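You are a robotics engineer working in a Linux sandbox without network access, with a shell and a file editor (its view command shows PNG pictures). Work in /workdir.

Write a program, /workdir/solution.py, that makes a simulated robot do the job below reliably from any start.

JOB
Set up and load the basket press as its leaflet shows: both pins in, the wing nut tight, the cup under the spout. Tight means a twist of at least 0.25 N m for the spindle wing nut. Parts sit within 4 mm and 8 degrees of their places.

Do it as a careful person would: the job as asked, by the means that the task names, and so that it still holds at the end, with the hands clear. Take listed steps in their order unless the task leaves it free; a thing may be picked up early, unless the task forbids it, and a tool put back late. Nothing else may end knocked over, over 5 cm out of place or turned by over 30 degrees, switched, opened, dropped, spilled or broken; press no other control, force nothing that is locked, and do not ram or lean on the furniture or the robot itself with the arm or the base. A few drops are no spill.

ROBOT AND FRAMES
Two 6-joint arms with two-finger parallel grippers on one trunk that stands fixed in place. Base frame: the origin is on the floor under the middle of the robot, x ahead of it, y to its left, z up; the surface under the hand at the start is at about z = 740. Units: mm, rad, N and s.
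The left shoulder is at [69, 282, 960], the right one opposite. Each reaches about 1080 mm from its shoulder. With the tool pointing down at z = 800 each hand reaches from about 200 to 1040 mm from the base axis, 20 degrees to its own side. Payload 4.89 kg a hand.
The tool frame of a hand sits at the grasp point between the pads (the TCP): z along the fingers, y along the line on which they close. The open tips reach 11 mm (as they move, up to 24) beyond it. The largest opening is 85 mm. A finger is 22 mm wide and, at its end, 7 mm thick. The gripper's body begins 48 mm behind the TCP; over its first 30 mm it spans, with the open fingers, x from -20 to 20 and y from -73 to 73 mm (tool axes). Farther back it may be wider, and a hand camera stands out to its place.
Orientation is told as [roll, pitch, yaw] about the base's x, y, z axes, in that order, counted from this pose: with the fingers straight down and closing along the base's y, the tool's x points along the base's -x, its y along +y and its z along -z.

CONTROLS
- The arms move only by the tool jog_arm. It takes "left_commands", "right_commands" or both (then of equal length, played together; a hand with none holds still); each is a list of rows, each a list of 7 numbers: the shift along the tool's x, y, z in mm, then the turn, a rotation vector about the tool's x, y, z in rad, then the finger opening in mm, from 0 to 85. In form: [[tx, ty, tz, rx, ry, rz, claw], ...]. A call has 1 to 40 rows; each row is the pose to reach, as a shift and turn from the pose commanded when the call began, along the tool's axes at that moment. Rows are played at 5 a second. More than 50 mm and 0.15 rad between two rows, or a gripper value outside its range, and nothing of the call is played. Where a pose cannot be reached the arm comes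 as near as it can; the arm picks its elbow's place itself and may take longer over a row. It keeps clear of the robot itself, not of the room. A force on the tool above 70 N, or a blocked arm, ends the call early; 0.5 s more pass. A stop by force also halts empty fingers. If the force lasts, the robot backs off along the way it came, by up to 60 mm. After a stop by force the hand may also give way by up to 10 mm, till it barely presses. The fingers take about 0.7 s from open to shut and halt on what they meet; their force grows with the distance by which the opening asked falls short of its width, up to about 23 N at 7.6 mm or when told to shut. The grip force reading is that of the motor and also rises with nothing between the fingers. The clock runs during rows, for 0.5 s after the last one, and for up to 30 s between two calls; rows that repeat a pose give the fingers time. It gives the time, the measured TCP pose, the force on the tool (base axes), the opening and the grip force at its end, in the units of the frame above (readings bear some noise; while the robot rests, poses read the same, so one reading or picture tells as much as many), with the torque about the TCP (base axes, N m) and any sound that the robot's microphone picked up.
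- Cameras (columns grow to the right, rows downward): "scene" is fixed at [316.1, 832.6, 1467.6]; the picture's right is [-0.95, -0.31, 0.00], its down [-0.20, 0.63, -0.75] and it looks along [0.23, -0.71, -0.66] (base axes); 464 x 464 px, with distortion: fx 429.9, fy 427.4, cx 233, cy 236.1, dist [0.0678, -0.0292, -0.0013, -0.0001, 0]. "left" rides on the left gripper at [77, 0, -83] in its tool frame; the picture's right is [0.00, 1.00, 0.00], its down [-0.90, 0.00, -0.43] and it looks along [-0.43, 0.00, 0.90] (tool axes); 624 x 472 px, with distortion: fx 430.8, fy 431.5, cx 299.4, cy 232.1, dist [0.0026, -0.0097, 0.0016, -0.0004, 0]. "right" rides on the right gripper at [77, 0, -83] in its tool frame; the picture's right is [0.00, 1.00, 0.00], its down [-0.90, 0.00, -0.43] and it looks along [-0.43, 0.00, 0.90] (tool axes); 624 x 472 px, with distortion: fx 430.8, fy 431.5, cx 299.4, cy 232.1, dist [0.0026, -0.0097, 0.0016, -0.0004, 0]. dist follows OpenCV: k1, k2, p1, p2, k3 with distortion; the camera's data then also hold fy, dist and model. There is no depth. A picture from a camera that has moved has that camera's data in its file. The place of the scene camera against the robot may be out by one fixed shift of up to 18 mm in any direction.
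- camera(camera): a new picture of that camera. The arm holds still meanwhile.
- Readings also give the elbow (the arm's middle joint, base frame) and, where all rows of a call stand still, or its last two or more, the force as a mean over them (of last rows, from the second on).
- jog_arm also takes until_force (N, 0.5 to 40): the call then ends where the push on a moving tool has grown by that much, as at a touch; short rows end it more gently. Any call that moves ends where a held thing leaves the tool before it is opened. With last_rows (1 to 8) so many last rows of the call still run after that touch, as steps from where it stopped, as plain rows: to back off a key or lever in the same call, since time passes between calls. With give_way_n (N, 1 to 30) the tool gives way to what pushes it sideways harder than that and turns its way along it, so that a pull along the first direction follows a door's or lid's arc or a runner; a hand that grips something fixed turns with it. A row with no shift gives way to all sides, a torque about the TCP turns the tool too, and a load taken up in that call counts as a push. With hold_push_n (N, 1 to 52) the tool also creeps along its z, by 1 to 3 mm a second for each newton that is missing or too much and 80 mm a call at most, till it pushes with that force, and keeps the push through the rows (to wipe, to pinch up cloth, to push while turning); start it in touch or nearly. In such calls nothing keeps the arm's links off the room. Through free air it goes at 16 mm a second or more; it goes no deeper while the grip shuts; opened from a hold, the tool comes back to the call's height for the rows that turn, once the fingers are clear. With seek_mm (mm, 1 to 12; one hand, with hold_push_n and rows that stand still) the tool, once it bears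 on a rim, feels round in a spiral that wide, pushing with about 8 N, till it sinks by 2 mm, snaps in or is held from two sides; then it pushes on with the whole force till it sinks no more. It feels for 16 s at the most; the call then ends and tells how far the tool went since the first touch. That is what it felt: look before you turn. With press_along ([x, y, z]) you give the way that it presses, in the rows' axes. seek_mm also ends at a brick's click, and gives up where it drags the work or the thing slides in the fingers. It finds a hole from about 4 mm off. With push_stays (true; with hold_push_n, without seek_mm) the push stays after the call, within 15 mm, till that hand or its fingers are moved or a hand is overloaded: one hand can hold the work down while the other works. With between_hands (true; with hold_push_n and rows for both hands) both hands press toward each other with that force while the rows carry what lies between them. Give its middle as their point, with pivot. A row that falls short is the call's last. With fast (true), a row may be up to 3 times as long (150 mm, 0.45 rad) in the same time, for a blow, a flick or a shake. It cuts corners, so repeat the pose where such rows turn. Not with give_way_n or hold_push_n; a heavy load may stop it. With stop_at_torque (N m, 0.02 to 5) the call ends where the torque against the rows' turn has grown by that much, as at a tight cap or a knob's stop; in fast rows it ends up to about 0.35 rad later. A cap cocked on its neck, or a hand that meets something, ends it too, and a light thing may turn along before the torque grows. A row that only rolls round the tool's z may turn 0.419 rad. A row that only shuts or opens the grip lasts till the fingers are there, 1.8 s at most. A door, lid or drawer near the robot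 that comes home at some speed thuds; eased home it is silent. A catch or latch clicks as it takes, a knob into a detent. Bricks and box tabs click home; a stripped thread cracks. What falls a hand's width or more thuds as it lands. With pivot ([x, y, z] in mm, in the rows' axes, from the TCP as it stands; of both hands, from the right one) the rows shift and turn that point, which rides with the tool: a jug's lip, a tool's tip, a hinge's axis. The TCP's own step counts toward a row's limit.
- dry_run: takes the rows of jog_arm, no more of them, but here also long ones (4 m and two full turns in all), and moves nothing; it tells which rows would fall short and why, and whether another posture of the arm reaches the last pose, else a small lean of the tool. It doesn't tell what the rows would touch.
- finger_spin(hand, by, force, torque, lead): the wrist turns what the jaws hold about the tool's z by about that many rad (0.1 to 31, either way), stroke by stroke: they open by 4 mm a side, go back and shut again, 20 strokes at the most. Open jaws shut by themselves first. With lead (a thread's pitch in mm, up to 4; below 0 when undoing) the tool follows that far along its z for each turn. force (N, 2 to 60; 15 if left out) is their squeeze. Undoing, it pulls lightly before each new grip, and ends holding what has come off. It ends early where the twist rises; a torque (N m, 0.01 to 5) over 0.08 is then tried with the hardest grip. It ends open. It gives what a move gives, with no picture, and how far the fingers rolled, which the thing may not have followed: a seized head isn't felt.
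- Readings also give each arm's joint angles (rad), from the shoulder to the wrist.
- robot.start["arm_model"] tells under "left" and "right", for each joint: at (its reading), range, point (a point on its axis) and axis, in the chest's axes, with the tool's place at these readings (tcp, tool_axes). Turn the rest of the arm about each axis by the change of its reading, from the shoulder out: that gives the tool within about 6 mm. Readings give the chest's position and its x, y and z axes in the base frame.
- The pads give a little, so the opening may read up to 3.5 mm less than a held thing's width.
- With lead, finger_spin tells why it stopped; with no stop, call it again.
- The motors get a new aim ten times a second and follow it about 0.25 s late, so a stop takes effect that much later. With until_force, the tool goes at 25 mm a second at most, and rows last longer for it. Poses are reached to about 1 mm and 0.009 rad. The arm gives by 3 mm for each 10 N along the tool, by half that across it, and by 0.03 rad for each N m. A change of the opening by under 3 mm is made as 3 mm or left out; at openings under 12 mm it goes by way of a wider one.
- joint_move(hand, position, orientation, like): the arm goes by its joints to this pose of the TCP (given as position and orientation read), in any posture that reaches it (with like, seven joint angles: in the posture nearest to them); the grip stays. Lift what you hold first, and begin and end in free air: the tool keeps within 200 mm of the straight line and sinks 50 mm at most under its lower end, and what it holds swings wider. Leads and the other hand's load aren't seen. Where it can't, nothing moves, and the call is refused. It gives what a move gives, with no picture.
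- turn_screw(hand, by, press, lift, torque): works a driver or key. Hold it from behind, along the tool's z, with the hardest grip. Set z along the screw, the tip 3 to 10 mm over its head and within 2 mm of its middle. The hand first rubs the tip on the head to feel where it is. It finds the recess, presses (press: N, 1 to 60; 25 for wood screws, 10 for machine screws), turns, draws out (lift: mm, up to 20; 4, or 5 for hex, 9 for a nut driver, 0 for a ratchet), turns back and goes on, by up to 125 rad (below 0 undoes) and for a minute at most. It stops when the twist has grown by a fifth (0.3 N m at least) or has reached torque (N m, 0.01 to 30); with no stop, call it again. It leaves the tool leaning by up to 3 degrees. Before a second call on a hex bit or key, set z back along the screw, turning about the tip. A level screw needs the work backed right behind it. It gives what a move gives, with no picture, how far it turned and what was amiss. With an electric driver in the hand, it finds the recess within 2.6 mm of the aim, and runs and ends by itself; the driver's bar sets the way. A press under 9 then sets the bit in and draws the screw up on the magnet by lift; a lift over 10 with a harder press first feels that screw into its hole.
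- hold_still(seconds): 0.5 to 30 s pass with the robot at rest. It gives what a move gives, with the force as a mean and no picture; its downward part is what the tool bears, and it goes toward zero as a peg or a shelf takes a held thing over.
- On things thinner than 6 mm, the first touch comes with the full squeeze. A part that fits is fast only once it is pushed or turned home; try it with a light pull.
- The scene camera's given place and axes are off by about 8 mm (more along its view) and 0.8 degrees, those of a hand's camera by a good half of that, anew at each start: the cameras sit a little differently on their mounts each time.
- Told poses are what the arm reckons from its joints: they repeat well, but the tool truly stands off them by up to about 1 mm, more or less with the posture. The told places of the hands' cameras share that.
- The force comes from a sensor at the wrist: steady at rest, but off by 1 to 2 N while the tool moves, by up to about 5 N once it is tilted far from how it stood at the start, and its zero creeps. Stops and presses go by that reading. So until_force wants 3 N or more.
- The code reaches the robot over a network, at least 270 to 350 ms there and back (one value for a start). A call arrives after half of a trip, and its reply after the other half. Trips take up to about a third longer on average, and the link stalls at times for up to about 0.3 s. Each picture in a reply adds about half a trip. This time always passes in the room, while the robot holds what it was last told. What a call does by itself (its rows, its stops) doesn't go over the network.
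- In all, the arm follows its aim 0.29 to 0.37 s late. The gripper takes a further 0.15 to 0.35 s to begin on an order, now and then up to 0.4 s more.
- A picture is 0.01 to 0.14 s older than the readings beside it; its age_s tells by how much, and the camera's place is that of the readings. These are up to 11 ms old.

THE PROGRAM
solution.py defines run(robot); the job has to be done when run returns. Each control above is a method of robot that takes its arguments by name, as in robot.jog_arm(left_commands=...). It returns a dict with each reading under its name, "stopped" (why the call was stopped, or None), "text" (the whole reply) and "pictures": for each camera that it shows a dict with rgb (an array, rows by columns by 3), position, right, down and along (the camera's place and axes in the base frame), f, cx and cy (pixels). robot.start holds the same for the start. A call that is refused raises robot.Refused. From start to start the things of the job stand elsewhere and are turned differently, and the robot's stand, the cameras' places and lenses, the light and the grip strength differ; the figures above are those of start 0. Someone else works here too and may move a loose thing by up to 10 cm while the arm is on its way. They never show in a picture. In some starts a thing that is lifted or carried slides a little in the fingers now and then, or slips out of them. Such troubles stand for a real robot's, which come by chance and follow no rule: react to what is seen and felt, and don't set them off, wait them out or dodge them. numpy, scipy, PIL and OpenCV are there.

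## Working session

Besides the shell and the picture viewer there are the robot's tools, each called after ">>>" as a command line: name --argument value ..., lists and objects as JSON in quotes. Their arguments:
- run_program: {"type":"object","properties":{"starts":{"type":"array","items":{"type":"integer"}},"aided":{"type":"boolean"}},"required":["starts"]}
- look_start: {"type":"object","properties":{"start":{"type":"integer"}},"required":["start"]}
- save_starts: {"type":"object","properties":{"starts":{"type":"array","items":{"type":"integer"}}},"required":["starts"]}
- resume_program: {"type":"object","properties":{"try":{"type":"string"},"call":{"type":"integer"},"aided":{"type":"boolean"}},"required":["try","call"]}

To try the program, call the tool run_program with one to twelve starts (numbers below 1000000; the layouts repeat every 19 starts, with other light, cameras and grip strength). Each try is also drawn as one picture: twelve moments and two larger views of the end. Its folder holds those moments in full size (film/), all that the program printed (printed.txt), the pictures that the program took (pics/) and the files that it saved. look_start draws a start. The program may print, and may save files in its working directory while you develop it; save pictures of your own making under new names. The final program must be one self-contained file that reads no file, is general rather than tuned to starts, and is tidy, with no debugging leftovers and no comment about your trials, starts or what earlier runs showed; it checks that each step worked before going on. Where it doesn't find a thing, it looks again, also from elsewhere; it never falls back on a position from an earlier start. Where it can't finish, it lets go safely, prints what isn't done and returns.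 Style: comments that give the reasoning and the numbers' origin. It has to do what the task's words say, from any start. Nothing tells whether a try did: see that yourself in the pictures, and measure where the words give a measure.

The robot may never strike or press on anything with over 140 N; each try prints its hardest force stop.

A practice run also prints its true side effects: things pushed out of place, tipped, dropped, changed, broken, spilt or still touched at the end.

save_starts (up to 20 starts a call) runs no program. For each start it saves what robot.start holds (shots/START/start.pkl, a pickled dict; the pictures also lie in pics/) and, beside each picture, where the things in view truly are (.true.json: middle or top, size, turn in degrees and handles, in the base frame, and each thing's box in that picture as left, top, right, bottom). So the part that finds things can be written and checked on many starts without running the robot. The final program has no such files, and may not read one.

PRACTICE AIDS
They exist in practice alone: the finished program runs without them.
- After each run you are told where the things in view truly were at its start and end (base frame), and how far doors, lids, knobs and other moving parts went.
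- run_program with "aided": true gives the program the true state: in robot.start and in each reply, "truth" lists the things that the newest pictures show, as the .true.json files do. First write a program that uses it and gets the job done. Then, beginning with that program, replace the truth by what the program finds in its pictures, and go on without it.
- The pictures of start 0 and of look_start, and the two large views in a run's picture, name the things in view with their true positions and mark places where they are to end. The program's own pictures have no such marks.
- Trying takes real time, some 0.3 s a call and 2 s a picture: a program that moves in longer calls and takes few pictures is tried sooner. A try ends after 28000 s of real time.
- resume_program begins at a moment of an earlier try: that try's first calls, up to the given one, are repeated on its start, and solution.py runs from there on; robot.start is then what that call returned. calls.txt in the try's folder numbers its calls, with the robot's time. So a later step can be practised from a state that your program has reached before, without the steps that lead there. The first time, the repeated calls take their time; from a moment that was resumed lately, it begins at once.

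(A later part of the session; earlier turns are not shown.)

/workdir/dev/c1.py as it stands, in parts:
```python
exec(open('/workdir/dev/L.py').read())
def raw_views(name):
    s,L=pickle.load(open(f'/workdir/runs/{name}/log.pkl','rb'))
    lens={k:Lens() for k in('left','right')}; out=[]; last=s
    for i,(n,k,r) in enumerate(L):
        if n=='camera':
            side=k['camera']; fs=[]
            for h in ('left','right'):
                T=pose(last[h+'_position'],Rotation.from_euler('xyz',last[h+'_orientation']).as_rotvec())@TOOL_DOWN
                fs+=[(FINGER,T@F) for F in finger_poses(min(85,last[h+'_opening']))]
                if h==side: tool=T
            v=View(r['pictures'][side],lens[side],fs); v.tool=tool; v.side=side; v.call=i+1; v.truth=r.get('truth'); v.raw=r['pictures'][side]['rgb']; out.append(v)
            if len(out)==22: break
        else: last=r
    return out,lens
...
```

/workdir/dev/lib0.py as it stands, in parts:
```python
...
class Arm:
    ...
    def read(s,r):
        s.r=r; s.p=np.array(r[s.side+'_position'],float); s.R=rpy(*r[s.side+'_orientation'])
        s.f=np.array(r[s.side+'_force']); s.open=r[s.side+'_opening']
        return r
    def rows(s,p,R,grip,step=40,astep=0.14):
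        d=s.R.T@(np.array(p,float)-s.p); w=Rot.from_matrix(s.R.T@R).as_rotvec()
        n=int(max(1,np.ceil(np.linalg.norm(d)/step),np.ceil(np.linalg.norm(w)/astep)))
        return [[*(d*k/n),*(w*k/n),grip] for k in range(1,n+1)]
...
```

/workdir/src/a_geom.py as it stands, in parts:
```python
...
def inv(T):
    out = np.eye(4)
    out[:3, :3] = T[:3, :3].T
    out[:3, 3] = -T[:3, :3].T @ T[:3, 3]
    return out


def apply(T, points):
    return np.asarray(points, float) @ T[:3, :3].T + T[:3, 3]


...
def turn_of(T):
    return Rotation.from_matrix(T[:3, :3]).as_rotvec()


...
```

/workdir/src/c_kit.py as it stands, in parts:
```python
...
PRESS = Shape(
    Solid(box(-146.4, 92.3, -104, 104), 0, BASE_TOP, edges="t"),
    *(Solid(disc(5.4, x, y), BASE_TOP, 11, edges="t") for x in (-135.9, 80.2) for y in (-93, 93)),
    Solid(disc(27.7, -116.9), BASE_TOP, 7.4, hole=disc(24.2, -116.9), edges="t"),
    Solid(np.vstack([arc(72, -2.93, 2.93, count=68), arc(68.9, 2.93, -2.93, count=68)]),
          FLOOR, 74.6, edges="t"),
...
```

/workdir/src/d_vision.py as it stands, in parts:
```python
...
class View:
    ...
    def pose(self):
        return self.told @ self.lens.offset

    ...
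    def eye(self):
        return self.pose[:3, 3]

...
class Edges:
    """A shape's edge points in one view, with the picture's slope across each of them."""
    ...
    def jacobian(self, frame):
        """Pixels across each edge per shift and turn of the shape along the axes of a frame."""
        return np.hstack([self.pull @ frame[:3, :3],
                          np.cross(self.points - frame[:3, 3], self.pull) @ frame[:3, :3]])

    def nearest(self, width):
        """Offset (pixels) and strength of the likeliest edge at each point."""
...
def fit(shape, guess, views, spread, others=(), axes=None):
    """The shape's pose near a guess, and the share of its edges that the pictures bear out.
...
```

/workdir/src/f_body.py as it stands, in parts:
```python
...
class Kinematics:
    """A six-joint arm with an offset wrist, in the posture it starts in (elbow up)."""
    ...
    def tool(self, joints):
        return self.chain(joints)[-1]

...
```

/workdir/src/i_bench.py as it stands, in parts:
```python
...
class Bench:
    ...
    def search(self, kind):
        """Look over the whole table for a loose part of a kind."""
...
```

```bash
cd /workdir && python - <<'EOF'
import re,glob,numpy as np
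np.set_printoptions(precision=1,suppress=True)
for f in sorted(glob.glob('runs/01[0-5]_*/printed.txt')):
    name=''
    for l in open(f):
        if '=====' in l: name=l.split('=====')[1].split('real')[0]
        m=re.search(r'see_hold \[(.*?)\] slide \[(.*?)\] \[(.*?)\] TRUE \[(.*?)\] yaw (\S+) tilt (\S+)',l)
        if m:
            a,s,r=(np.array(m[k].split(),float) for k in(1,2,3)); t=np.array(m[4].split(','),float)
            if np.abs(s).max()>1.8 or np.abs(r).max()>3.5 or np.abs(a-t).max()>2.2: print(f[5:16],l[:10],name,'slide',s,r,'err',a-t,m[6])
EOF
grep -n "slipped\|left the tool" runs/*/printed.txt | cut -c1-220
```

```text
013_start3/ [298 780s]  11 wing nut  slide [-3.7 -2.3  1.2] [-0.4  0.3  0.5] err [ 4.5 -2.7 -1.8] 0
014_start3/ [298 780s]  11 wing nut  slide [-3.7 -2.3  1.2] [-0.4  0.3  0.5] err [ 4.5 -2.7 -1.8] 0
015_start21 [134 367s]  3 second pin  slide [-0.3 -0.1 -0.5] [-0.3 -1.4 -0.5] err [-2.3 -1.4  0.8] 1
015_start21 [137 373s]  3 second pin  slide [-1.3 -0.1 -0.9] [-0.3 -0.5 -0.5] err [-2.3 -1.4 -0. ] 1
015_start22 [100 283s]  2 first pin  slide [-3.  -0.8  0.8] [-0.1  3.9 -0.3] err [-0.5  2.2 -0.4] 2
015_start22 [103 289s]  2 first pin  slide [-3.  -0.6  0.7] [-0.3  4.2  0.5] err [-1.1  1.5 -0.2] 3
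015_start22 [125 348s]  3 second pin  slide [-2.3  1.   1.2] [-0.1 -1.5  0.8] err [-0.8  0.2 -3.3] 1
015_start22 [233 592s]  8 first block  slide [-2.9  0.2  4.1] [-0.2  0.8 -0.1] err [ 2.4  0.8 -4.4] 0
015_start22 [235 598s]  8 first block  slide [-2.2 -0.3  2.6] [ 0.  -0.5 -0. ] err [-0.1 -1.4 -2.6] 1
015_start22 [238 603s]  8 first block  slide [-2.1 -0.3  2.2] [ 0.  -0.5  0.1] err [ 0.1 -1.  -2.1] 0
015_start22 [252 631s]  9 second block  slide [-2.7  0.5  4.3] [ 0.1  1.3 -0.1] err [ 2.2 -0.3 -4.3] 0
015_start22 [254 636s]  9 second block  slide [-1.3  0.4  3. ] [0.1 0.1 0.1] err [ 0.4  1.1 -2.3] 1
015_start22 [257 642s]  9 second block  slide [-1.5  0.1  3.2] [ 0.  -0.  -0.1] err [ 0.7  0.9 -2.5] 0
015_start22 [312 799s]  11 wing nut  slide [-1.6 -0.8  1.8] [-0.1 -0.3 -0.4] err [ 1.  -0.2 -1.8] 0
015_start24 [101 284s]  2 first pin  slide [-3.2  0.2  4. ] [-0.2 -1.6  0.5] err [ 6.2  1.  -2.2] 90
015_start24 [103 290s]  2 first pin  slide [-2.8  0.9  4.3] [-0.2 -1.7  0.5] err [ 2.2  2.1 -6.8] 1
015_start24 [106 296s]  2 first pin  slide [-1.9  0.9  4.5] [-0.2 -2.6  0.6] err [ 1.8  2.2 -6.6] 1
015_start24 [112 317s]  2 first pin  slide [3.2 1.1 9.4] [ -0.4 -20.3   0.9] err [  2.7   1.7 -12.8] 9
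015_start24 [115 324s]  2 first pin  slide [3.8 0.9 9.3] [ -0.3 -20.4   1.1] err [  4.1   4.3 -11. ] 9
015_start24 [121 347s]  2 first pin  slide [-0.5  1.2  7.4] [-1.7 -4.2 -2.7] err [  5.1   3.6 -10.2] 23
015_start24 [124 354s]  2 first pin  slide [-1.   0.3  7. ] [-1.6 -3.8 -2.8] err [  1.9   2.3 -11.1] 8
015_start24 [131 385s]  2 first pin  slide [-1.   0.6  3.3] [-1.6  5.2 -0.6] err [ 5.6 -4.5 -2.5] 80
015_start24 [162 478s]  2 first pin  slide [-0.5 -0.8 -3.4] [ 0.1 -3.4  0.6] err [ 0.4 -1.  -1.2] 2
015_start24 [165 484s]  2 first pin  slide [-0.6 -1.4 -3.2] [ 0.2 -3.8  0.2] err [ 0.2 -0.7 -1. ] 2
015_start24 [171 507s]  2 first pin  slide [-0.2 -1.3 -7. ] [ 0.1 -3.8  1.3] err [-0.1 -1.5 -1.4] 13
015_start25 [58 192s]   0 black-hooped half  slide [ 0.7  2.2 -1.2] [ 1.4 -0.5  1.9] err [ 1.1 -1.3  0.1] 1
015_start25 [61 200s]   0 black-hooped half  slide [ 0.2  2.6 -1.2] [ 1.6 -0.5  2. ] err [ 1.2 -1.4  0.1] 0
015_start27 [77 228s]   1 silver-hooped half  slide [-2.2  0.6  0.7] [ 0.9 -3.1  1.1] err [-1.   1.  -0.6] 3
015_start27 [80 236s]   1 silver-hooped half  slide [-2.3  0.3  1. ] [ 1.  -3.1  1. ] err [-0.5  0.9 -1.7] 0
015_start29 [59 193s]   0 black-hooped half  slide [-2.5 -1.3  1.2] [-1.7  2.2 -4.3] err [ 0.4 -0.6 -0.5] 4
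015_start29 [62 202s]   0 black-hooped half  slide [-2.7 -1.3  1.6] [-1.8  2.4 -4.3] err [-0.2  0.2 -0.2] 0
015_start29 [127 355s]  2 first pin  slide [ 0.1 -1.6  4. ] [ 0.2 -6.5  1.3] err [6.3 4.6 1.3] 1
015_start29 [130 362s]  2 first pin  slide [ 0.5 -1.7  3.7] [ 0.2 -6.3  0.8] err [6.5 4.4 0.6] 7
015_start30 [87 258s]   1 silver-hooped half  slide [ 1.9 -0.5 -0.1] [-1.7 -0.5 -0.7] err [ 0.3  0.1 -0.4] 1
015_start30 [90 267s]   1 silver-hooped half  slide [ 1.8 -0.4  0.2] [-2.1 -0.4 -0.8] err [ 0.5 -0.5 -0.2] 0
015_start30 [137 388s]  3 second pin  slide [-1.8  0.3 -1. ] [ 0.2 -0.2  0.5] err [ 0.4 -0.1 -0.9] 1
015_start30 [143 414s]  3 second pin  slide [-1.9 -0.1 -1. ] [ 0.2 -0.4  0.5] err [ 0.6  0.  -1.3] 1
015_start30 [146 420s]  3 second pin  slide [-1.8 -0.1 -0.9] [ 0.2 -0.4  0.5] err [ 0.5  0.1 -1.1] 1
015_start30 [152 446s]  3 second pin  slide [-1.9 -0.1 -0.9] [ 0.2 -0.6  0.5] err [ 0.8  0.  -1.3] 1
015_start30 [155 452s]  3 second pin  slide [-1.9  0.1 -0.7] [ 0.2 -0.5  0.3] err [ 0.5  0.2 -1.2] 1
runs/009_start0/printed.txt:91:[89 239s]     jog_arm left 5 {} [582.5 270.1 923.2] F [-1.1  1.2 -0.2] T [-0.11 -0.13  0.06] op 0.0 18.2 stopped in row 5 (left hand): the held thing left the tool; the comman
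runs/015_start22/printed.txt:324:[393 1005s]     jog_arm left 17 {} [549.  203.3 965.1] F [-1.2 -0.1 -0.4] T [ 0.05 -0.16  0.01] op 17.2 2.1 stopped in row 13 (left hand): the held thing left the tool; the comma heard: t
runs/015_start22/printed.txt:325:cup: the cup slipped out of the fingers
runs/015_start28/printed.txt:22:[58 194s]     jog_arm left 11 {} [721.5 192.2 991.4] F [-0.9  0.9 -1.3] T [-0.04 -0.17 -0.04] op 0.0 28.8 stopped in row 7 (left hand): the held thing left the tool; the comman
runs/015_start28/printed.txt:23:black-hooped half: the black-hooped half slipped out of the fingers
runs/015_start28/printed.txt:58:[91 274s]     jog_arm left 26 {} [434.4 398.1 921.2] F [ 0.5  0.6 -0.1] T [-0.17  0.    0.06] op 0.0 29.3 stopped in row 6 (left hand): the held thing left the tool; the comman heard: thud
runs/015_start28/printed.txt:59:silver-hooped half: the silver-hooped half slipped out of the fingers
```

```bash
cd /workdir && python - <<'EOF'
import json,glob,pickle
for n in range(19):
    T={}
    for f in glob.glob(f'shots/{n}/pics/*.true.json'):
        for t in json.load(open(f))['things']: T[(t['name'],tuple(t['centre']))]=t
    for l in pickle.load(open(f'dev/surv/{n}.pkl','rb')):
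        for t in l['truth'] or []: T[(t['name'],tuple(t['centre']))]=t
    print(n,[(t['name'][:9],t['centre'],t['yaw'],t['tilt']) for t in T.values() if (t['name']=='basket pin' and (t['tilt']!=90 or t['centre'][2]!=747)) or (t['name']!='basket pin' and t['tilt'] not in (0,None))], sorted({t['name'] for t in T.values()}) if n==0 else '')
EOF
python - <<'EOF'
import pickle
s=pickle.load(open('/workdir/shots/0/start.pkl','rb')); print(s['arm_model']['left']['range'])
EOF
```

```text
0 [] ['basket pin', 'black-hooped basket half', 'cork ring', 'filter plate', 'half-moon board', 'mash bag', 'must cup', 'pin block', 'press block', 'press leaflet', 'silver-hooped basket half', 'siphon leaflet', 'spindle wing nut', 'star nut', 'thrust collar', 'thrust plate']
1 [] 
2 [] 
3 [] 
4 [] 
5 [] 
6 [] 
7 [] 
8 [] 
9 [] 
10 [] 
11 [] 
12 [] 
13 [] 
14 [('basket pi', [548.0, -293.0, 746.0], 25.0, 81)] 
15 [] 
16 [] 
17 [] 
18 [('basket pi', [736.0, -82.0, 750.0], 131.0, 97)] 
[[-2.96706, 2.96706], [-1.65806, 1.95477], [0.0, 0.0], [0.03491, 2.86234], [-1.15192, 4.76475], [-2.96706, 2.96706], [-3.05433, 3.05433]]
```

```bash
cd /workdir && sed -i 's/if len(out)==22: break/if len(out)==LIMIT: break/; s/^def raw_views(name):/def raw_views(name,LIMIT=22):/' dev/c1.py && cat > dev/c4.py <<'EOF'
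exec(open('/workdir/dev/c1.py').read().split("if __name__")[0])
def solve(name):
    views,lens=raw_views(name,999); S=pickle.load(open(f'/workdir/runs/{name}/state0.pkl','rb'))
    for k,(o,w,m) in zip(('left','right'),S['lens']): lens[k].offset=o
    P=S['things'][0][1]; st=S['start']; chest=pose(st['chest position']); chest[:3,:3]=np.array(st['chest axes']).T
    K={s:Kinematics(st['arm_model'][s],chest,1 if s=='left' else -1) for s in lens}
    frame=pose(apply(P,PRESS.middle)); rows=[]
    for i,v in enumerate(views):
        seen,sup=fit(PRESS,P,[v],(2,2,2,.004,.004,.004)); e=Edges(v,PRESS,seen,2.5); m=inv(frame)@seen@inv(P)@frame
        if i>=22 and (sup<0.5 or e.count<200): continue
        o,w=e.nearest(1.25); w=0.25*w*np.exp(-.5*o**2); J=e.jacobian(frame); y=o+J@np.r_[m[:3,3],turn_of(m)]
        q=K[v.side].solve(v.tool,-0.2); T0=K[v.side].tool(q); JQ=[]
        for j in range(6):
            d=np.zeros(6); d[j]=1e-4; D=inv(frame)@K[v.side].tool(q+d)@inv(T0)@frame; JQ.append(np.r_[D[:3,3],turn_of(D)]/1e-4)
        rows.append((v,J,-e.jacobian(v.pose),-J@np.array(JQ).T,y,w,o))
    for mode in ('view','joint'):
        sp=[50,50,.3,1e-5,1e-5,1]+[5,5,8,.01,.01,.01]*2+([0.0015 if 'joint' in mode else 1e-7]*12)+[0.6 if mode=='view' else 1e-6]*66
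        sp=np.array(sp); A=[]
        for i,(v,J,JL,JQ,y,w,o) in enumerate(rows):
            B=np.zeros((len(y),len(sp))); k=v.side=='right'; B[:,:6]=J; B[:,6+6*k:12+6*k]=JL; B[:,18+6*k:24+6*k]=JQ
            if i<22: B[:,30+3*i:33+3*i]=J[:,:3]
            A.append(B)
        A0=np.vstack(A[:22]); y=np.hstack([r[4] for r in rows[:22]]); w=np.hstack([r[5] for r in rows[:22]])
        drift=np.zeros(len(sp)); drift[2]=P[2,3]-740; drift[6:18]=np.concatenate([np.r_[l.offset[:3,3],turn_of(l.offset)] for l in lens.values()])
        x=np.linalg.solve(A0.T@(A0*w[:,None])+np.diag(sp**-2.),A0.T@(w*y)-drift/sp**2)
        R=[]
        for B,(v,J,JL,JQ,y,w,o) in zip(A[22:],rows[22:]):
            r=y-B@x; R.append(np.linalg.solve(J[:,:3].T@(J[:,:3]*w[:,None])+np.eye(3)/4,J[:,:3].T@(w*r)))
        R=np.array(R); print(name[-2:],mode,len(R),'rms',np.sqrt((R**2).mean(0)),'max',np.abs(R).max(0))
for n in sys.argv[1:]: solve(f'015_start{n}')
EOF
export OMP_NUM_THREADS=1; python dev/c4.py 21 22 24 28 29 30 | sed 's/  */ /g'
```

```text
21 view 10 rms [0.4 0.72 0.43] max [0.64 1.28 1.11]
21 joint 10 rms [0.21 0.3 0.49] max [0.45 0.48 1.25]
22 view 28 rms [0.28 0.39 0.66] max [0.55 0.98 2.07]
22 joint 28 rms [0.23 0.28 0.67] max [0.4 0.61 2.12]
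24 view 18 rms [0.49 0.37 0.34] max [1.11 1. 1.02]
24 joint 18 rms [0.4 0.34 0.38] max [1.37 1.2 1.16]
28 view 14 rms [0.46 0.53 0.6 ] max [0.81 0.99 1.82]
28 joint 14 rms [0.25 0.32 0.64] max [0.64 0.56 1.78]
29 view 11 rms [0.8 0.75 0.66] max [1.58 0.99 1.52]
29 joint 11 rms [0.21 0.3 0.5 ] max [0.54 0.74 1.01]
30 view 75 rms [0.47 0.51 0.21] max [1.13 0.87 0.84]
30 joint 75 rms [0.21 0.2 0.19] max [0.66 0.43 0.46]
```

```bash
cd /workdir && ls runs/015_start22/fit_23[3]* runs/015_start22/fit_312* runs/015_start24/fit_101* && python - <<'EOF'
import cv2,glob,numpy as np
def crop(f,box,s=3):
    im=cv2.imread(f); x0,y0,x1,y1=box; return cv2.resize(im[y0:y1,x0:x1],None,fx=s,fy=s,interpolation=cv2.INTER_CUBIC)
a=[crop(f,(200,180,400,380)) for f in sorted(glob.glob('runs/015_start24/fit_101*'))]
a+=[crop(sorted(glob.glob('runs/015_start22/fit_125*pin*'))[0],(190,200,390,400))]
b=[crop(f,(100,130,500,430),1.5) for f in sorted(glob.glob('runs/015_start22/fit_233*'))]+[crop(sorted(glob.glob('runs/015_start22/fit_312*'))[0],(100,130,500,430),1.5)]
cv2.imwrite('view/a.png',np.vstack([np.hstack(a),np.hstack(b)]))
EOF
```

```text
runs/015_start22/fit_233_097_block.png
runs/015_start22/fit_233_098_block.png
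runs/015_start22/fit_312_138_nut.png
runs/015_start22/fit_312_139_nut.png
runs/015_start22/fit_312_140_press.png
runs/015_start24/fit_101_025_pin.png
runs/015_start24/fit_101_026_pin.png
```

View /workdir/view/a.png

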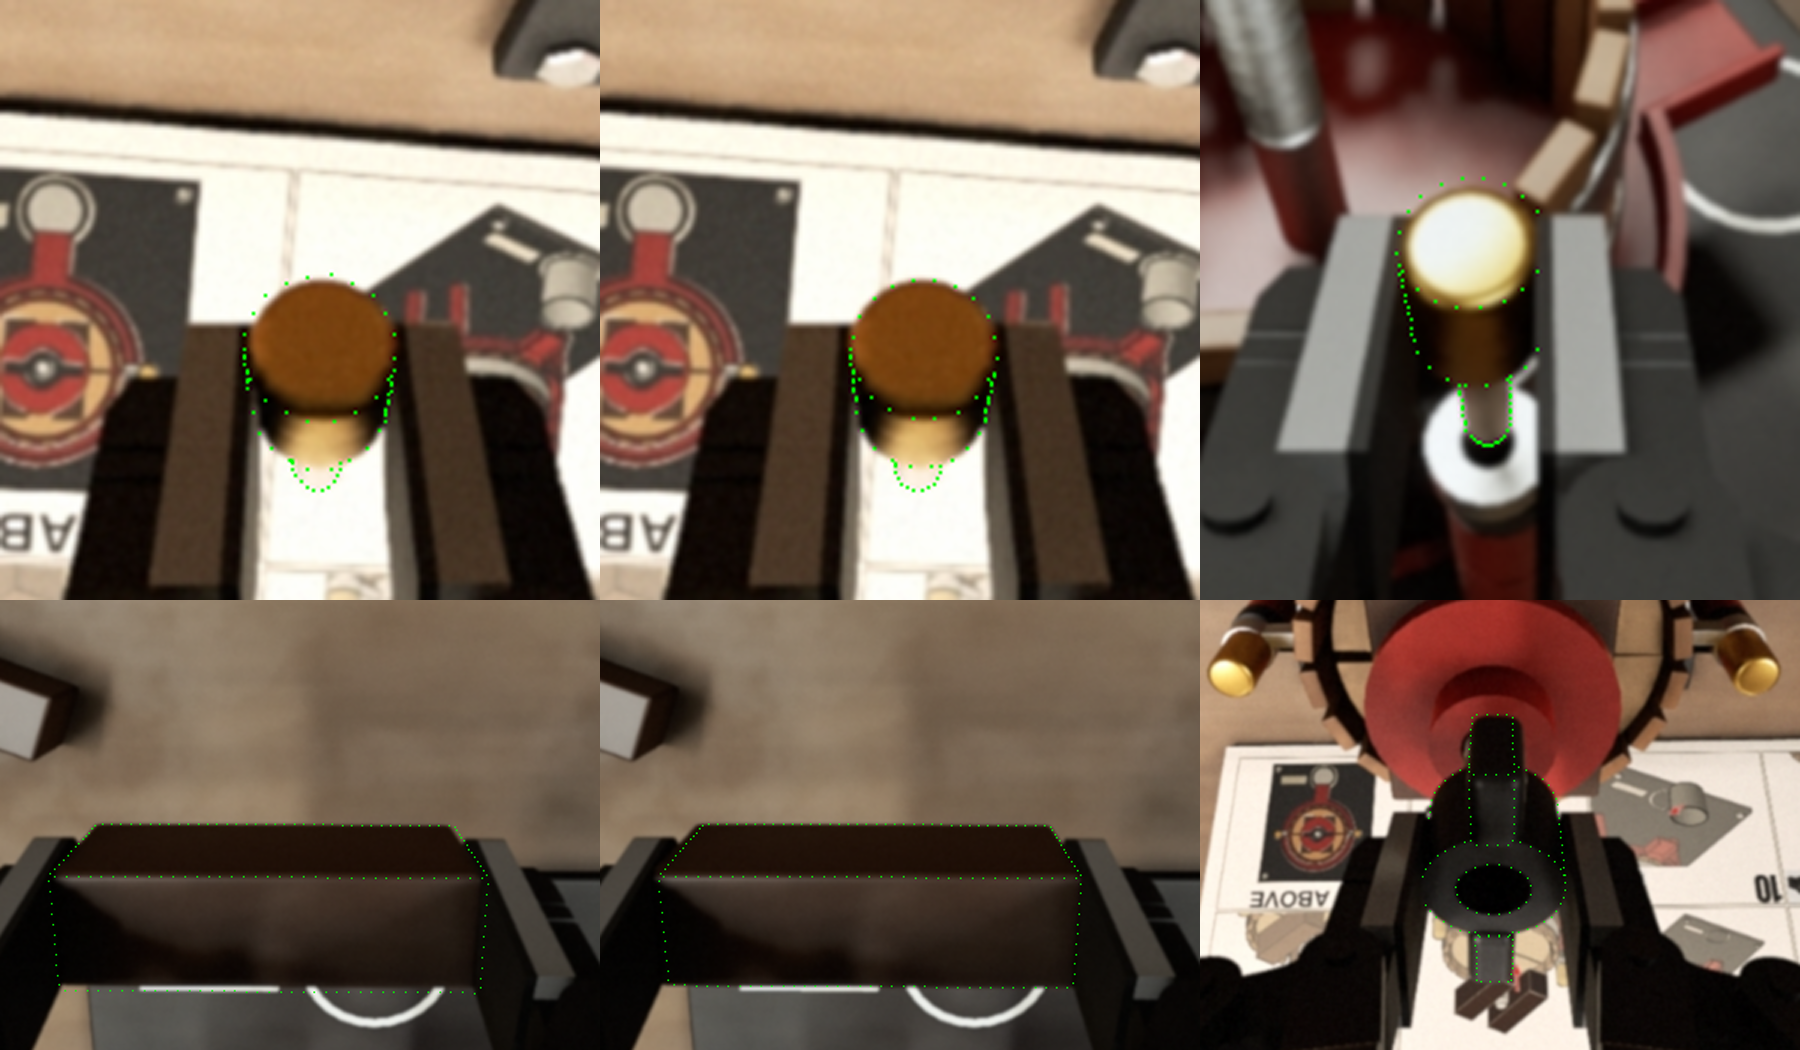

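```bash
cd /workdir && sed -n '/===== 4/,/===== 6/p;/===== 11/,$p' runs/015_start22/printed.txt | grep -v "fit press" | cut -c1-230 | sed 's/np.float64//g; s/array//g' | head -110
```

```text
[132 364s] ===== 4 back mash bag real 504s
[132 364s] choose back mash bag: at [336. 462. 766.] left w46 cost 0.47 lean 12 G [ 24.5  -27.09  54.72] [-120.95 -120.95  -12.71] direct True (0.7s)
[134 370s]   fit mash bag 1v sup 0.59 moved [ 0.01 -0.28 -0.01] [-0.   -0.    0.06]
[134 370s] see_again [336.31 461.79 766.07] TRUE [336.0, 462.0, 766.0] yaw -68.0 tilt 0 (0.0s)
[139 381s]   fit mash bag 1v sup 0.68 moved [-0.57 -0.22 -0.93] [-0.45 -0.19  0.16]
[139 381s]   fit mash bag 1v sup 0.70 moved [-0.67 -0.39 -2.45] [-3.42 -1.43  0.92]
[139 381s] see_hold [335.56 461.82 854.78] slide [ 0.25 -0.3   1.09] [ 0.01 -0.47 -0.09] TRUE [336.0, 462.0, 855.0] yaw -68.0 tilt 0 (0.1s)
[139 381s] take opening 46.8 squeeze 40.4 force [-0.4 -0.4 -2.1] (0.2s)
[141 387s]   fit mash bag 1v sup 0.73 moved [-0.08  0.46 -0.17] [ 0.09  0.02 -0.06]
[141 387s]   fit mash bag 1v sup 0.73 moved [-0.03  0.57 -0.1 ] [ 1.22  0.18 -0.24]
[141 387s] see_hold [660.21 110.24 979.92] slide [ 0.61 -0.39  1.39] [ 0.02 -0.38 -0.03] TRUE [661.0, 110.0, 980.0] yaw -90.0 tilt 1 (0.1s)
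[144 393s]   fit mash bag 1v sup 0.76 moved [-0.22 -0.13  0.02] [-0.01 -0.03  0.26]
[144 393s]   fit mash bag 1v sup 0.76 moved [-0.24 -0.15 -0.04] [-0.44 -0.05  0.46]
[144 393s] see_hold [661.3  110.61 910.04] slide [ 0.49 -0.51  1.33] [ 0.05 -0.38 -0.29] TRUE [662.0, 110.0, 911.0] yaw -90.0 tilt 0 (0.1s)
[146 398s] seat back mash bag True (0.0s)
[150 404s]   fit mash bag 1v sup 0.60 moved [0.84 1.09 0.02] [-0.04  0.03 -2.8 ]
[150 404s]   fit mash bag 1v sup 0.63 moved [0.97 1.18 0.85] [-0.53  0.38 -3.53]
[150 404s] measure back mash bag [1.19 2.02 0.1 ] [-0.04  0.03 -2.81] err 1.4mm 2.8deg TRUE [662.0, 112.0, 832.0] yaw -93.0 tilt 0 (0.2s)
[150 404s] sits back mash bag True (0.2s)
[151 406s] ===== 5 front mash bag real 547s
[168 444s]   find mash bag [((0.32), ([409., 196., 766.]))]
[168 444s] search mash bag (2.1s)
[168 444s] choose front mash bag: at [409. 196. 766.] left w46 cost 0.47 lean 12 G [ 24.5  -27.09  54.72] [-120.95 -120.95  -12.71] direct True (1.4s)
[168 444s] choose front mash bag: at [409. 196. 766.] left w46 cost 0.47 lean 12 G [ 24.5  -27.09  54.72] [-120.95 -120.95  -12.71] direct True (3.5s)
[171 456s]   fit mash bag 1v sup 0.57 moved [ 0.15  0.59 -0.01] [-0.    0.    0.07]
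[171 456s] see_again [409.14 196.17 766.07] TRUE [409.0, 196.0, 766.0] yaw 99.0 tilt 0 (0.0s)
[176 466s]   fit mash bag 1v sup 0.67 moved [ 0.45  0.19 -0.68] [0.28 0.09 0.35]
[176 466s]   fit mash bag 1v sup 0.68 moved [ 0.48  0.38 -1.55] [1.32 0.28 0.82]
[176 466s] see_hold [408.59 196.45 855.39] slide [0.04 0.38 0.47] [ 0.15 -0.15 -0.4 ] TRUE [408.0, 196.0, 856.0] yaw 99.0 tilt 0 (0.1s)
[176 466s] take opening 46.8 squeeze 40.4 force [ 0.   0.9 -1.4] (0.2s)
[178 470s]   fit mash bag 1v sup 0.72 moved [-0.36 -0.57  0.28] [-0.36 -0.03 -0.22]
[178 470s]   fit mash bag 1v sup 0.73 moved [-0.46 -0.85  0.84] [-1.69 -0.06 -0.54]
[178 470s] see_hold [609.56 109.49 980.71] slide [0.44 0.64 0.45] [ 0.13  0.21 -0.18] TRUE [609.0, 110.0, 981.0] yaw 90.0 tilt 1 (0.1s)
[181 476s]   fit mash bag 1v sup 0.78 moved [ 0.13  0.16 -0.06] [-0.12  0.04  0.22]
[181 476s]   fit mash bag 1v sup 0.79 moved [ 0.11  0.11 -0.05] [-1.    0.06  0.16]
[181 476s] see_hold [610.36 110.95 909.78] slide [0.2  0.6  0.52] [ 0.14  0.33 -0.4 ] TRUE [610.0, 111.0, 910.0] yaw 90.0 tilt 0 (0.1s)
[183 481s] seat front mash bag True (0.0s)
[187 487s]   fit mash bag 1v sup 0.62 moved [ 1.16 -0.28 -0.06] [ 0.01  0.04 -1.68]
[187 487s]   fit mash bag 1v sup 0.74 moved [1.13 0.45 1.66] [-0.76  3.08 -3.81]
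[187 487s] measure front mash bag [0.65 1.77 0.37] [ 0.76 -3.08 -3.84] err 1.9mm 5.0deg TRUE [611.0, 110.0, 832.0] yaw 86.0 tilt 0 (0.2s)
[187 487s] sits front mash bag True (0.2s)
[188 489s] ===== 6 back board real 623s
[283 722s] ===== 11 wing nut real 891s
[283 722s] choose wing nut: at [ 895. -112.  751.] right w28.4 cost 0.07 lean 12 G [-1.74  0.   30.8 ] [  0. 168.   0.] direct True (0.7s)
wing nut: the wing nut is not where it had been
[292 751s]   find wing nut [((0.53), ([ 895., -112.,  751.])), ((0.2), ([720.,  15., 751.]))]
[292 751s] review [ 895.04 -111.64  751.48] (0.6s)
[292 751s] choose wing nut: at [ 895. -112.  751.] right w28.4 cost 0.07 lean 12 G [-1.74  0.   30.8 ] [  0. 168.   0.] direct True (0.7s)
wing nut: the wing nut is not where it had been
[300 773s]   find wing nut [((0.55), ([ 895., -112.,  751.])), ((0.21), ([720.,  15., 751.]))]
[300 773s] review [ 895.12 -111.56  751.48] (0.5s)
[300 773s] choose wing nut: at [ 895. -112.  751.] right w28.4 cost 0.07 lean 12 G [-1.74  0.   30.8 ] [  0. 168.   0.] direct True (0.7s)
[302 779s]   fit wing nut 1v sup 0.52 moved [-0.01  0.01 -0.05] [0.   0.   0.82]
[302 779s] see_again [ 895.03 -111.58  751.43] TRUE [895.0, -112.0, 752.0] yaw 87.0 tilt 0 (0.0s)
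[307 790s]   fit wing nut 1v sup 0.46 moved [ 0.57  0.41 -0.35] [0.12 0.06 0.33]
[307 790s]   fit wing nut 1v sup 0.47 moved [ 0.58  0.87 -0.74] [0.3  0.13 0.42]
[307 790s] see_hold [ 895.86 -110.97  840.67] slide [-0.58 -0.58  0.97] [-0.17 -0.14 -0.52] TRUE [896.0, -111.0, 842.0] yaw 87.0 tilt 0 (0.1s)
[307 790s] take opening 28.1 squeeze 40.7 force [ 0.5  0.2 -1.3] (0.2s)
[309 796s]   fit wing nut 1v sup 0.49 moved [ 0.78 -0.32 -0.3 ] [-0.02  0.1  -0.14]
[309 796s]   fit wing nut 1v sup 0.48 moved [ 1.19 -0.18 -0.61] [ 0.28 -0.03 -3.16]
[309 796s] see_hold [636.47 108.96 965.88] slide [-1.32 -0.88  1.43] [-0.13 -0.04 -0.39] TRUE [636.0, 110.0, 967.0] yaw -2.0 tilt 0 (0.1s)
[312 799s]   fit wing nut 1v sup 0.50 moved [ 0.45  0.11 -0.3 ] [-0.04 -0.24  0.01]
[312 799s]   fit wing nut 1v sup 0.51 moved [ 0.77  0.08 -0.57] [-0.13 -0.36  0.02]
[312 799s] see_hold [636.02 109.77 953.18] slide [-1.62 -0.76  1.81] [-0.09 -0.28 -0.4 ] TRUE [635.0, 110.0, 955.0] yaw -2.0 tilt 0 (0.1s)
[314 804s]     jog_arm right 8 {'until_force': 7} [632.6 110.  962.7] F [1.4 0.2 1.3] T [-0.07  0.08  0.01] op 28.1 40.8 stopped in row 8 (right hand): the force on the tool changed by as muc
[314 804s] touch_down -1.56 force [1.4 0.2 1.3] (0.0s)
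[314 804s] seat wing nut True (0.0s)
[319 816s]   fit wing nut 1v sup 0.58 moved [ 1.49  0.8  -0.01] [-0.02  0.04 -1.04]
[319 816s]   fit wing nut 1v sup 0.59 moved [ 1.67  1.08 -0.55] [ 0.61  0.05 -2.74]
[319 816s]   fit wing nut 1v sup 0.56 moved [ 0.65 -0.1   2.07] [-1.85  1.33 15.17]
[319 816s] measure wing nut [ 0.11 -0.22 10.47] [ -0.16  -0.01 -86.93] err 10.5mm 0.1deg TRUE [635.0, 110.0, 942.0] yaw -88.0 tilt 0 (0.8s)
[367 936s]     jog_arm right 8 {'stop_at_torque': 0.12} [636.1 109.1 948.2] F [ 2.2 -1.5  0. ] T [-0.15  0.03 -0.16] op 26.1 40.6 stopped in row 8 (right hand): the torque grew by the amount asked; th
[380 960s] pull_tight True level 179.5 [-0.16, 0.19, 0.27, 0.31, 0.35, 0.48, 0.56, 0.59, 0.54, 0.45, 0.6, 0.61, 0.0, 0.0] (0.1s)
[383 967s]   fit wing nut 1v sup 0.62 moved [ 0.07  0.02 -0.1 ] [0.02 0.01 3.22]
[383 967s]   fit wing nut 1v sup 0.62 moved [ 0.33 -0.28 -0.38] [-2.15 -0.26 21.62]
[383 967s]   fit wing nut 1v sup 0.64 moved [-0.   -0.12 -0.21] [-0.73  0.83  4.61]
[383 967s]   fit wing nut 1v sup 0.63 moved [ 0.06 -0.02 -0.47] [ -0.53   0.86 -13.  ]
[383 967s] measure wing nut [-0.1  -0.2  -0.03] [  0.02  -0.02 147.21] err 0.2mm 0.0deg TRUE [635.0, 110.0, 932.0] yaw -32.0 tilt 0 (0.8s)
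[383 967s] sits wing nut True (0.8s)
[384 969s] ===== 12 cup real 1127s
[384 969s] choose cup: at [560. 500. 761.] left w47 cost 0.07 lean 12 G [-0.    1.27 45.55] [120.95 120.95 -12.71] direct True (5.5s)
cup: the right arm did not get there (None)
[385 982s] choose cup: at [560. 500. 761.] left w47 cost 0.07 lean 12 G [-1.27  0.   45.55] [  0. 168.   0.] direct True (5.5s)
[387 991s]   fit cup 1v sup 0.71 moved [-0.08  0.24 -0.  ] [ 0.   -0.   -0.27]
[387 991s] see_again [560.41 499.76 760.82] TRUE [561.0, 500.0, 761.0] yaw 62.0 tilt 0 (0.1s)
[392 1001s]   fit cup 1v sup 0.67 moved [0.92 0.24 0.21] [-0.02 -0.06  0.02]
[392 1001s]   fit cup 1v sup 0.67 moved [1.   0.25 0.16] [-0.02 -0.09  0.01]
[392 1001s] see_hold [561.1  499.9  850.33] slide [-1.25  0.02  0.53] [-0.07  0.03  0.07] TRUE [561.0, 500.0, 851.0] yaw 62.0 tilt 0 (0.1s)
[392 1001s] take opening 47.6 squeeze 40.5 force [-0.8  0.4 -1.3] (0.2s)
[393 1005s]     jog_arm left 17 {} [549.  203.3 965.1] F [-1.2 -0.1 -0.4] T [ 0.05 -0.16  0.01] op 17.2 2.1 stopped in row 13 (left hand): the held thing left the tool; the comma heard: thud
cup: the cup slipped out of the fingers
[399 1024s]   find cup [((0.49), ([566., 237., 761.]))]
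[399 1024s] review [551.2  203.46 940.  ] (0.4s)
[399 1024s] choose cup: at [566. 237. 761.] left w47 cost 0.07 lean 12 G [-1.27  0.   45.55] [  0. 168.   0.] direct True (9.9s)
[401 1039s]   fit cup 1v sup 0.73 moved [-0.69 -0.3   0.04] [-0.    0.   -0.09]
[401 1039s] see_again [564.91 236.92 760.87] TRUE [565.0, 237.0, 761.0] yaw 110.0 tilt 0 (0.1s)
[406 1050s]   fit cup 1v sup 0.63 moved [ 0.84  0.15 -0.16] [-0.03 -0.07  0.08]
[406 1050s]   fit cup 1v sup 0.63 moved [ 0.91  0.13 -0.21] [-0.06 -0.12  0.31]
[406 1050s] see_hold [565.24 236.87 850.61] slide [-0.74 -0.54  0.55] [ 0.03  0.02 -0.01] TRUE [565.0, 237.0, 851.0] yaw 110.0 tilt 0 (0.1s)
[406 1050s] take opening 46.8 squeeze 40.7 force [-0.8 -0.4 -1.3] (0.3s)
[408 1054s]   fit cup 1v sup 0.56 moved [-0.45  0.07  0.23] [-0.07  0.36  0.04]
[408 1054s]   fit cup 1v sup 0.57 moved [-0.58  0.05  0.33] [-0.12  0.43  0.16]
[408 1054s] see_hold [503.02 109.32 974.83] slide [-0.51 -0.45  0.26] [ 0.09  0.38 -0.07] TRUE [503.0, 110.0, 975.0] yaw 109.0 tilt 0 (0.1s)
[412 1066s]   fit cup 1v sup 0.57 moved [ 0.16  0.03 -0.02] [ 0.03 -0.15  0.02]
[412 1066s]   fit cup 1v sup 0.57 moved [ 0.19  0.05 -0.05] [ 0.08 -0.15  0.11]
[412 1066s] see_hold [504.12 109.88 774.83] slide [-0.59 -0.43  0.31] [ 0.05  0.23 -0.08] TRUE [504.0, 110.0, 775.0] yaw 109.0 tilt 0 (0.1s)
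[416 1074s]     jog_arm left 5 {'until_force': 4} [517.6 110.5 793.8] F [-0.4  0.1  0.1] T [ 0.   -0.07  0.01] op 46.8 40.5 stopped in row 5 (left hand): the force on the tool changed by as much
[416 1074s] touch_down -0.52 force [-0.4  0.1  0.1] (0.0s)
[416 1074s] seat cup True (0.0s)
[420 1081s]   fit cup 1v sup 0.75 moved [-0.09  0.48  0.37] [-0.04  0.15  0.01]
```

```bash
cd /workdir && python - <<'EOF'
import pickle,numpy as np
np.set_printoptions(precision=2,suppress=True,linewidth=200)
s,L=pickle.load(open('runs/015_start22/log.pkl','rb'))
for i in (383,384,385):
    n,k,r=L[i]
    print(i+1,n,[ (a,len(b)) for a,b in k.items() if 'comm' in a],r.get('clock'),r.get('right_position'),r.get('right_orientation'),r.get('right_joint angles'),r.get('stopped'))
print(np.array(L[384][1]['right_commands'])[::4])
EOF
sed -n '383,387p' runs/015_start22/calls.txt | cut -c1-400; tail -5 runs/015_start22/printed.txt | cut -c1-300
```

```text
384 jog_arm [('left_commands', 1)] 969.3 [634.0, 110.5, 1033.2] [0.0, 0.0, 0.612] [0.574, 0.714, 0.0, 0.873, 1.587, 1.571, -0.038] None
385 jog_arm [('right_commands', 29)] 981.8 [354.9, -605.6, 1140.7] [-0.004, -0.002, 0.022] [-0.956, -0.412, 0.0, 1.899, 1.492, 1.571, -0.979] None
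386 jog_arm [('left_commands', 11)] 990.6 [354.9, -605.4, 1140.9] [-0.005, -0.002, 0.022] [-0.955, -0.412, 0.0, 1.899, 1.492, 1.573, -0.979] None
[[   3.02  -15.01   -4.47    0.      0.      0.     85.  ]
 [  50.78 -164.57  -49.22    0.      0.      0.07   85.  ]
 [ 138.91 -298.17  -88.25    0.      0.      0.16   85.  ]
 [ 250.29 -392.44 -115.49    0.      0.      0.25   85.  ]
 [ 369.84 -445.61 -130.34    0.      0.      0.34   85.  ]
 [ 483.86 -461.35 -132.57    0.      0.      0.43   85.  ]
 [ 581.88 -447.6  -122.29    0.      0.      0.52   85.  ]
 [ 641.09 -424.18 -106.67    0.     -0.      0.59   85.  ]]
383 967.0 s camera
384 969.3 s jog_arm
385 981.8 s jog_arm
386 990.6 s jog_arm
387 991.0 s camera
[420 1081s]   fit cup 1v sup 0.76 moved [-0.71  0.5   1.05] [-0.05  0.7  -0.09]
[420 1081s] measure cup [0.08 0.48 0.35] [-0.04  0.15 -0.01] err 0.6mm 0.2deg TRUE [519.0, 110.0, 769.0] yaw 109.0 tilt 0 (0.3s)
[420 1081s] sits cup True (0.3s)
The press is set up and loaded.
[421 1086s] end, real 1278s cpu 130s
```

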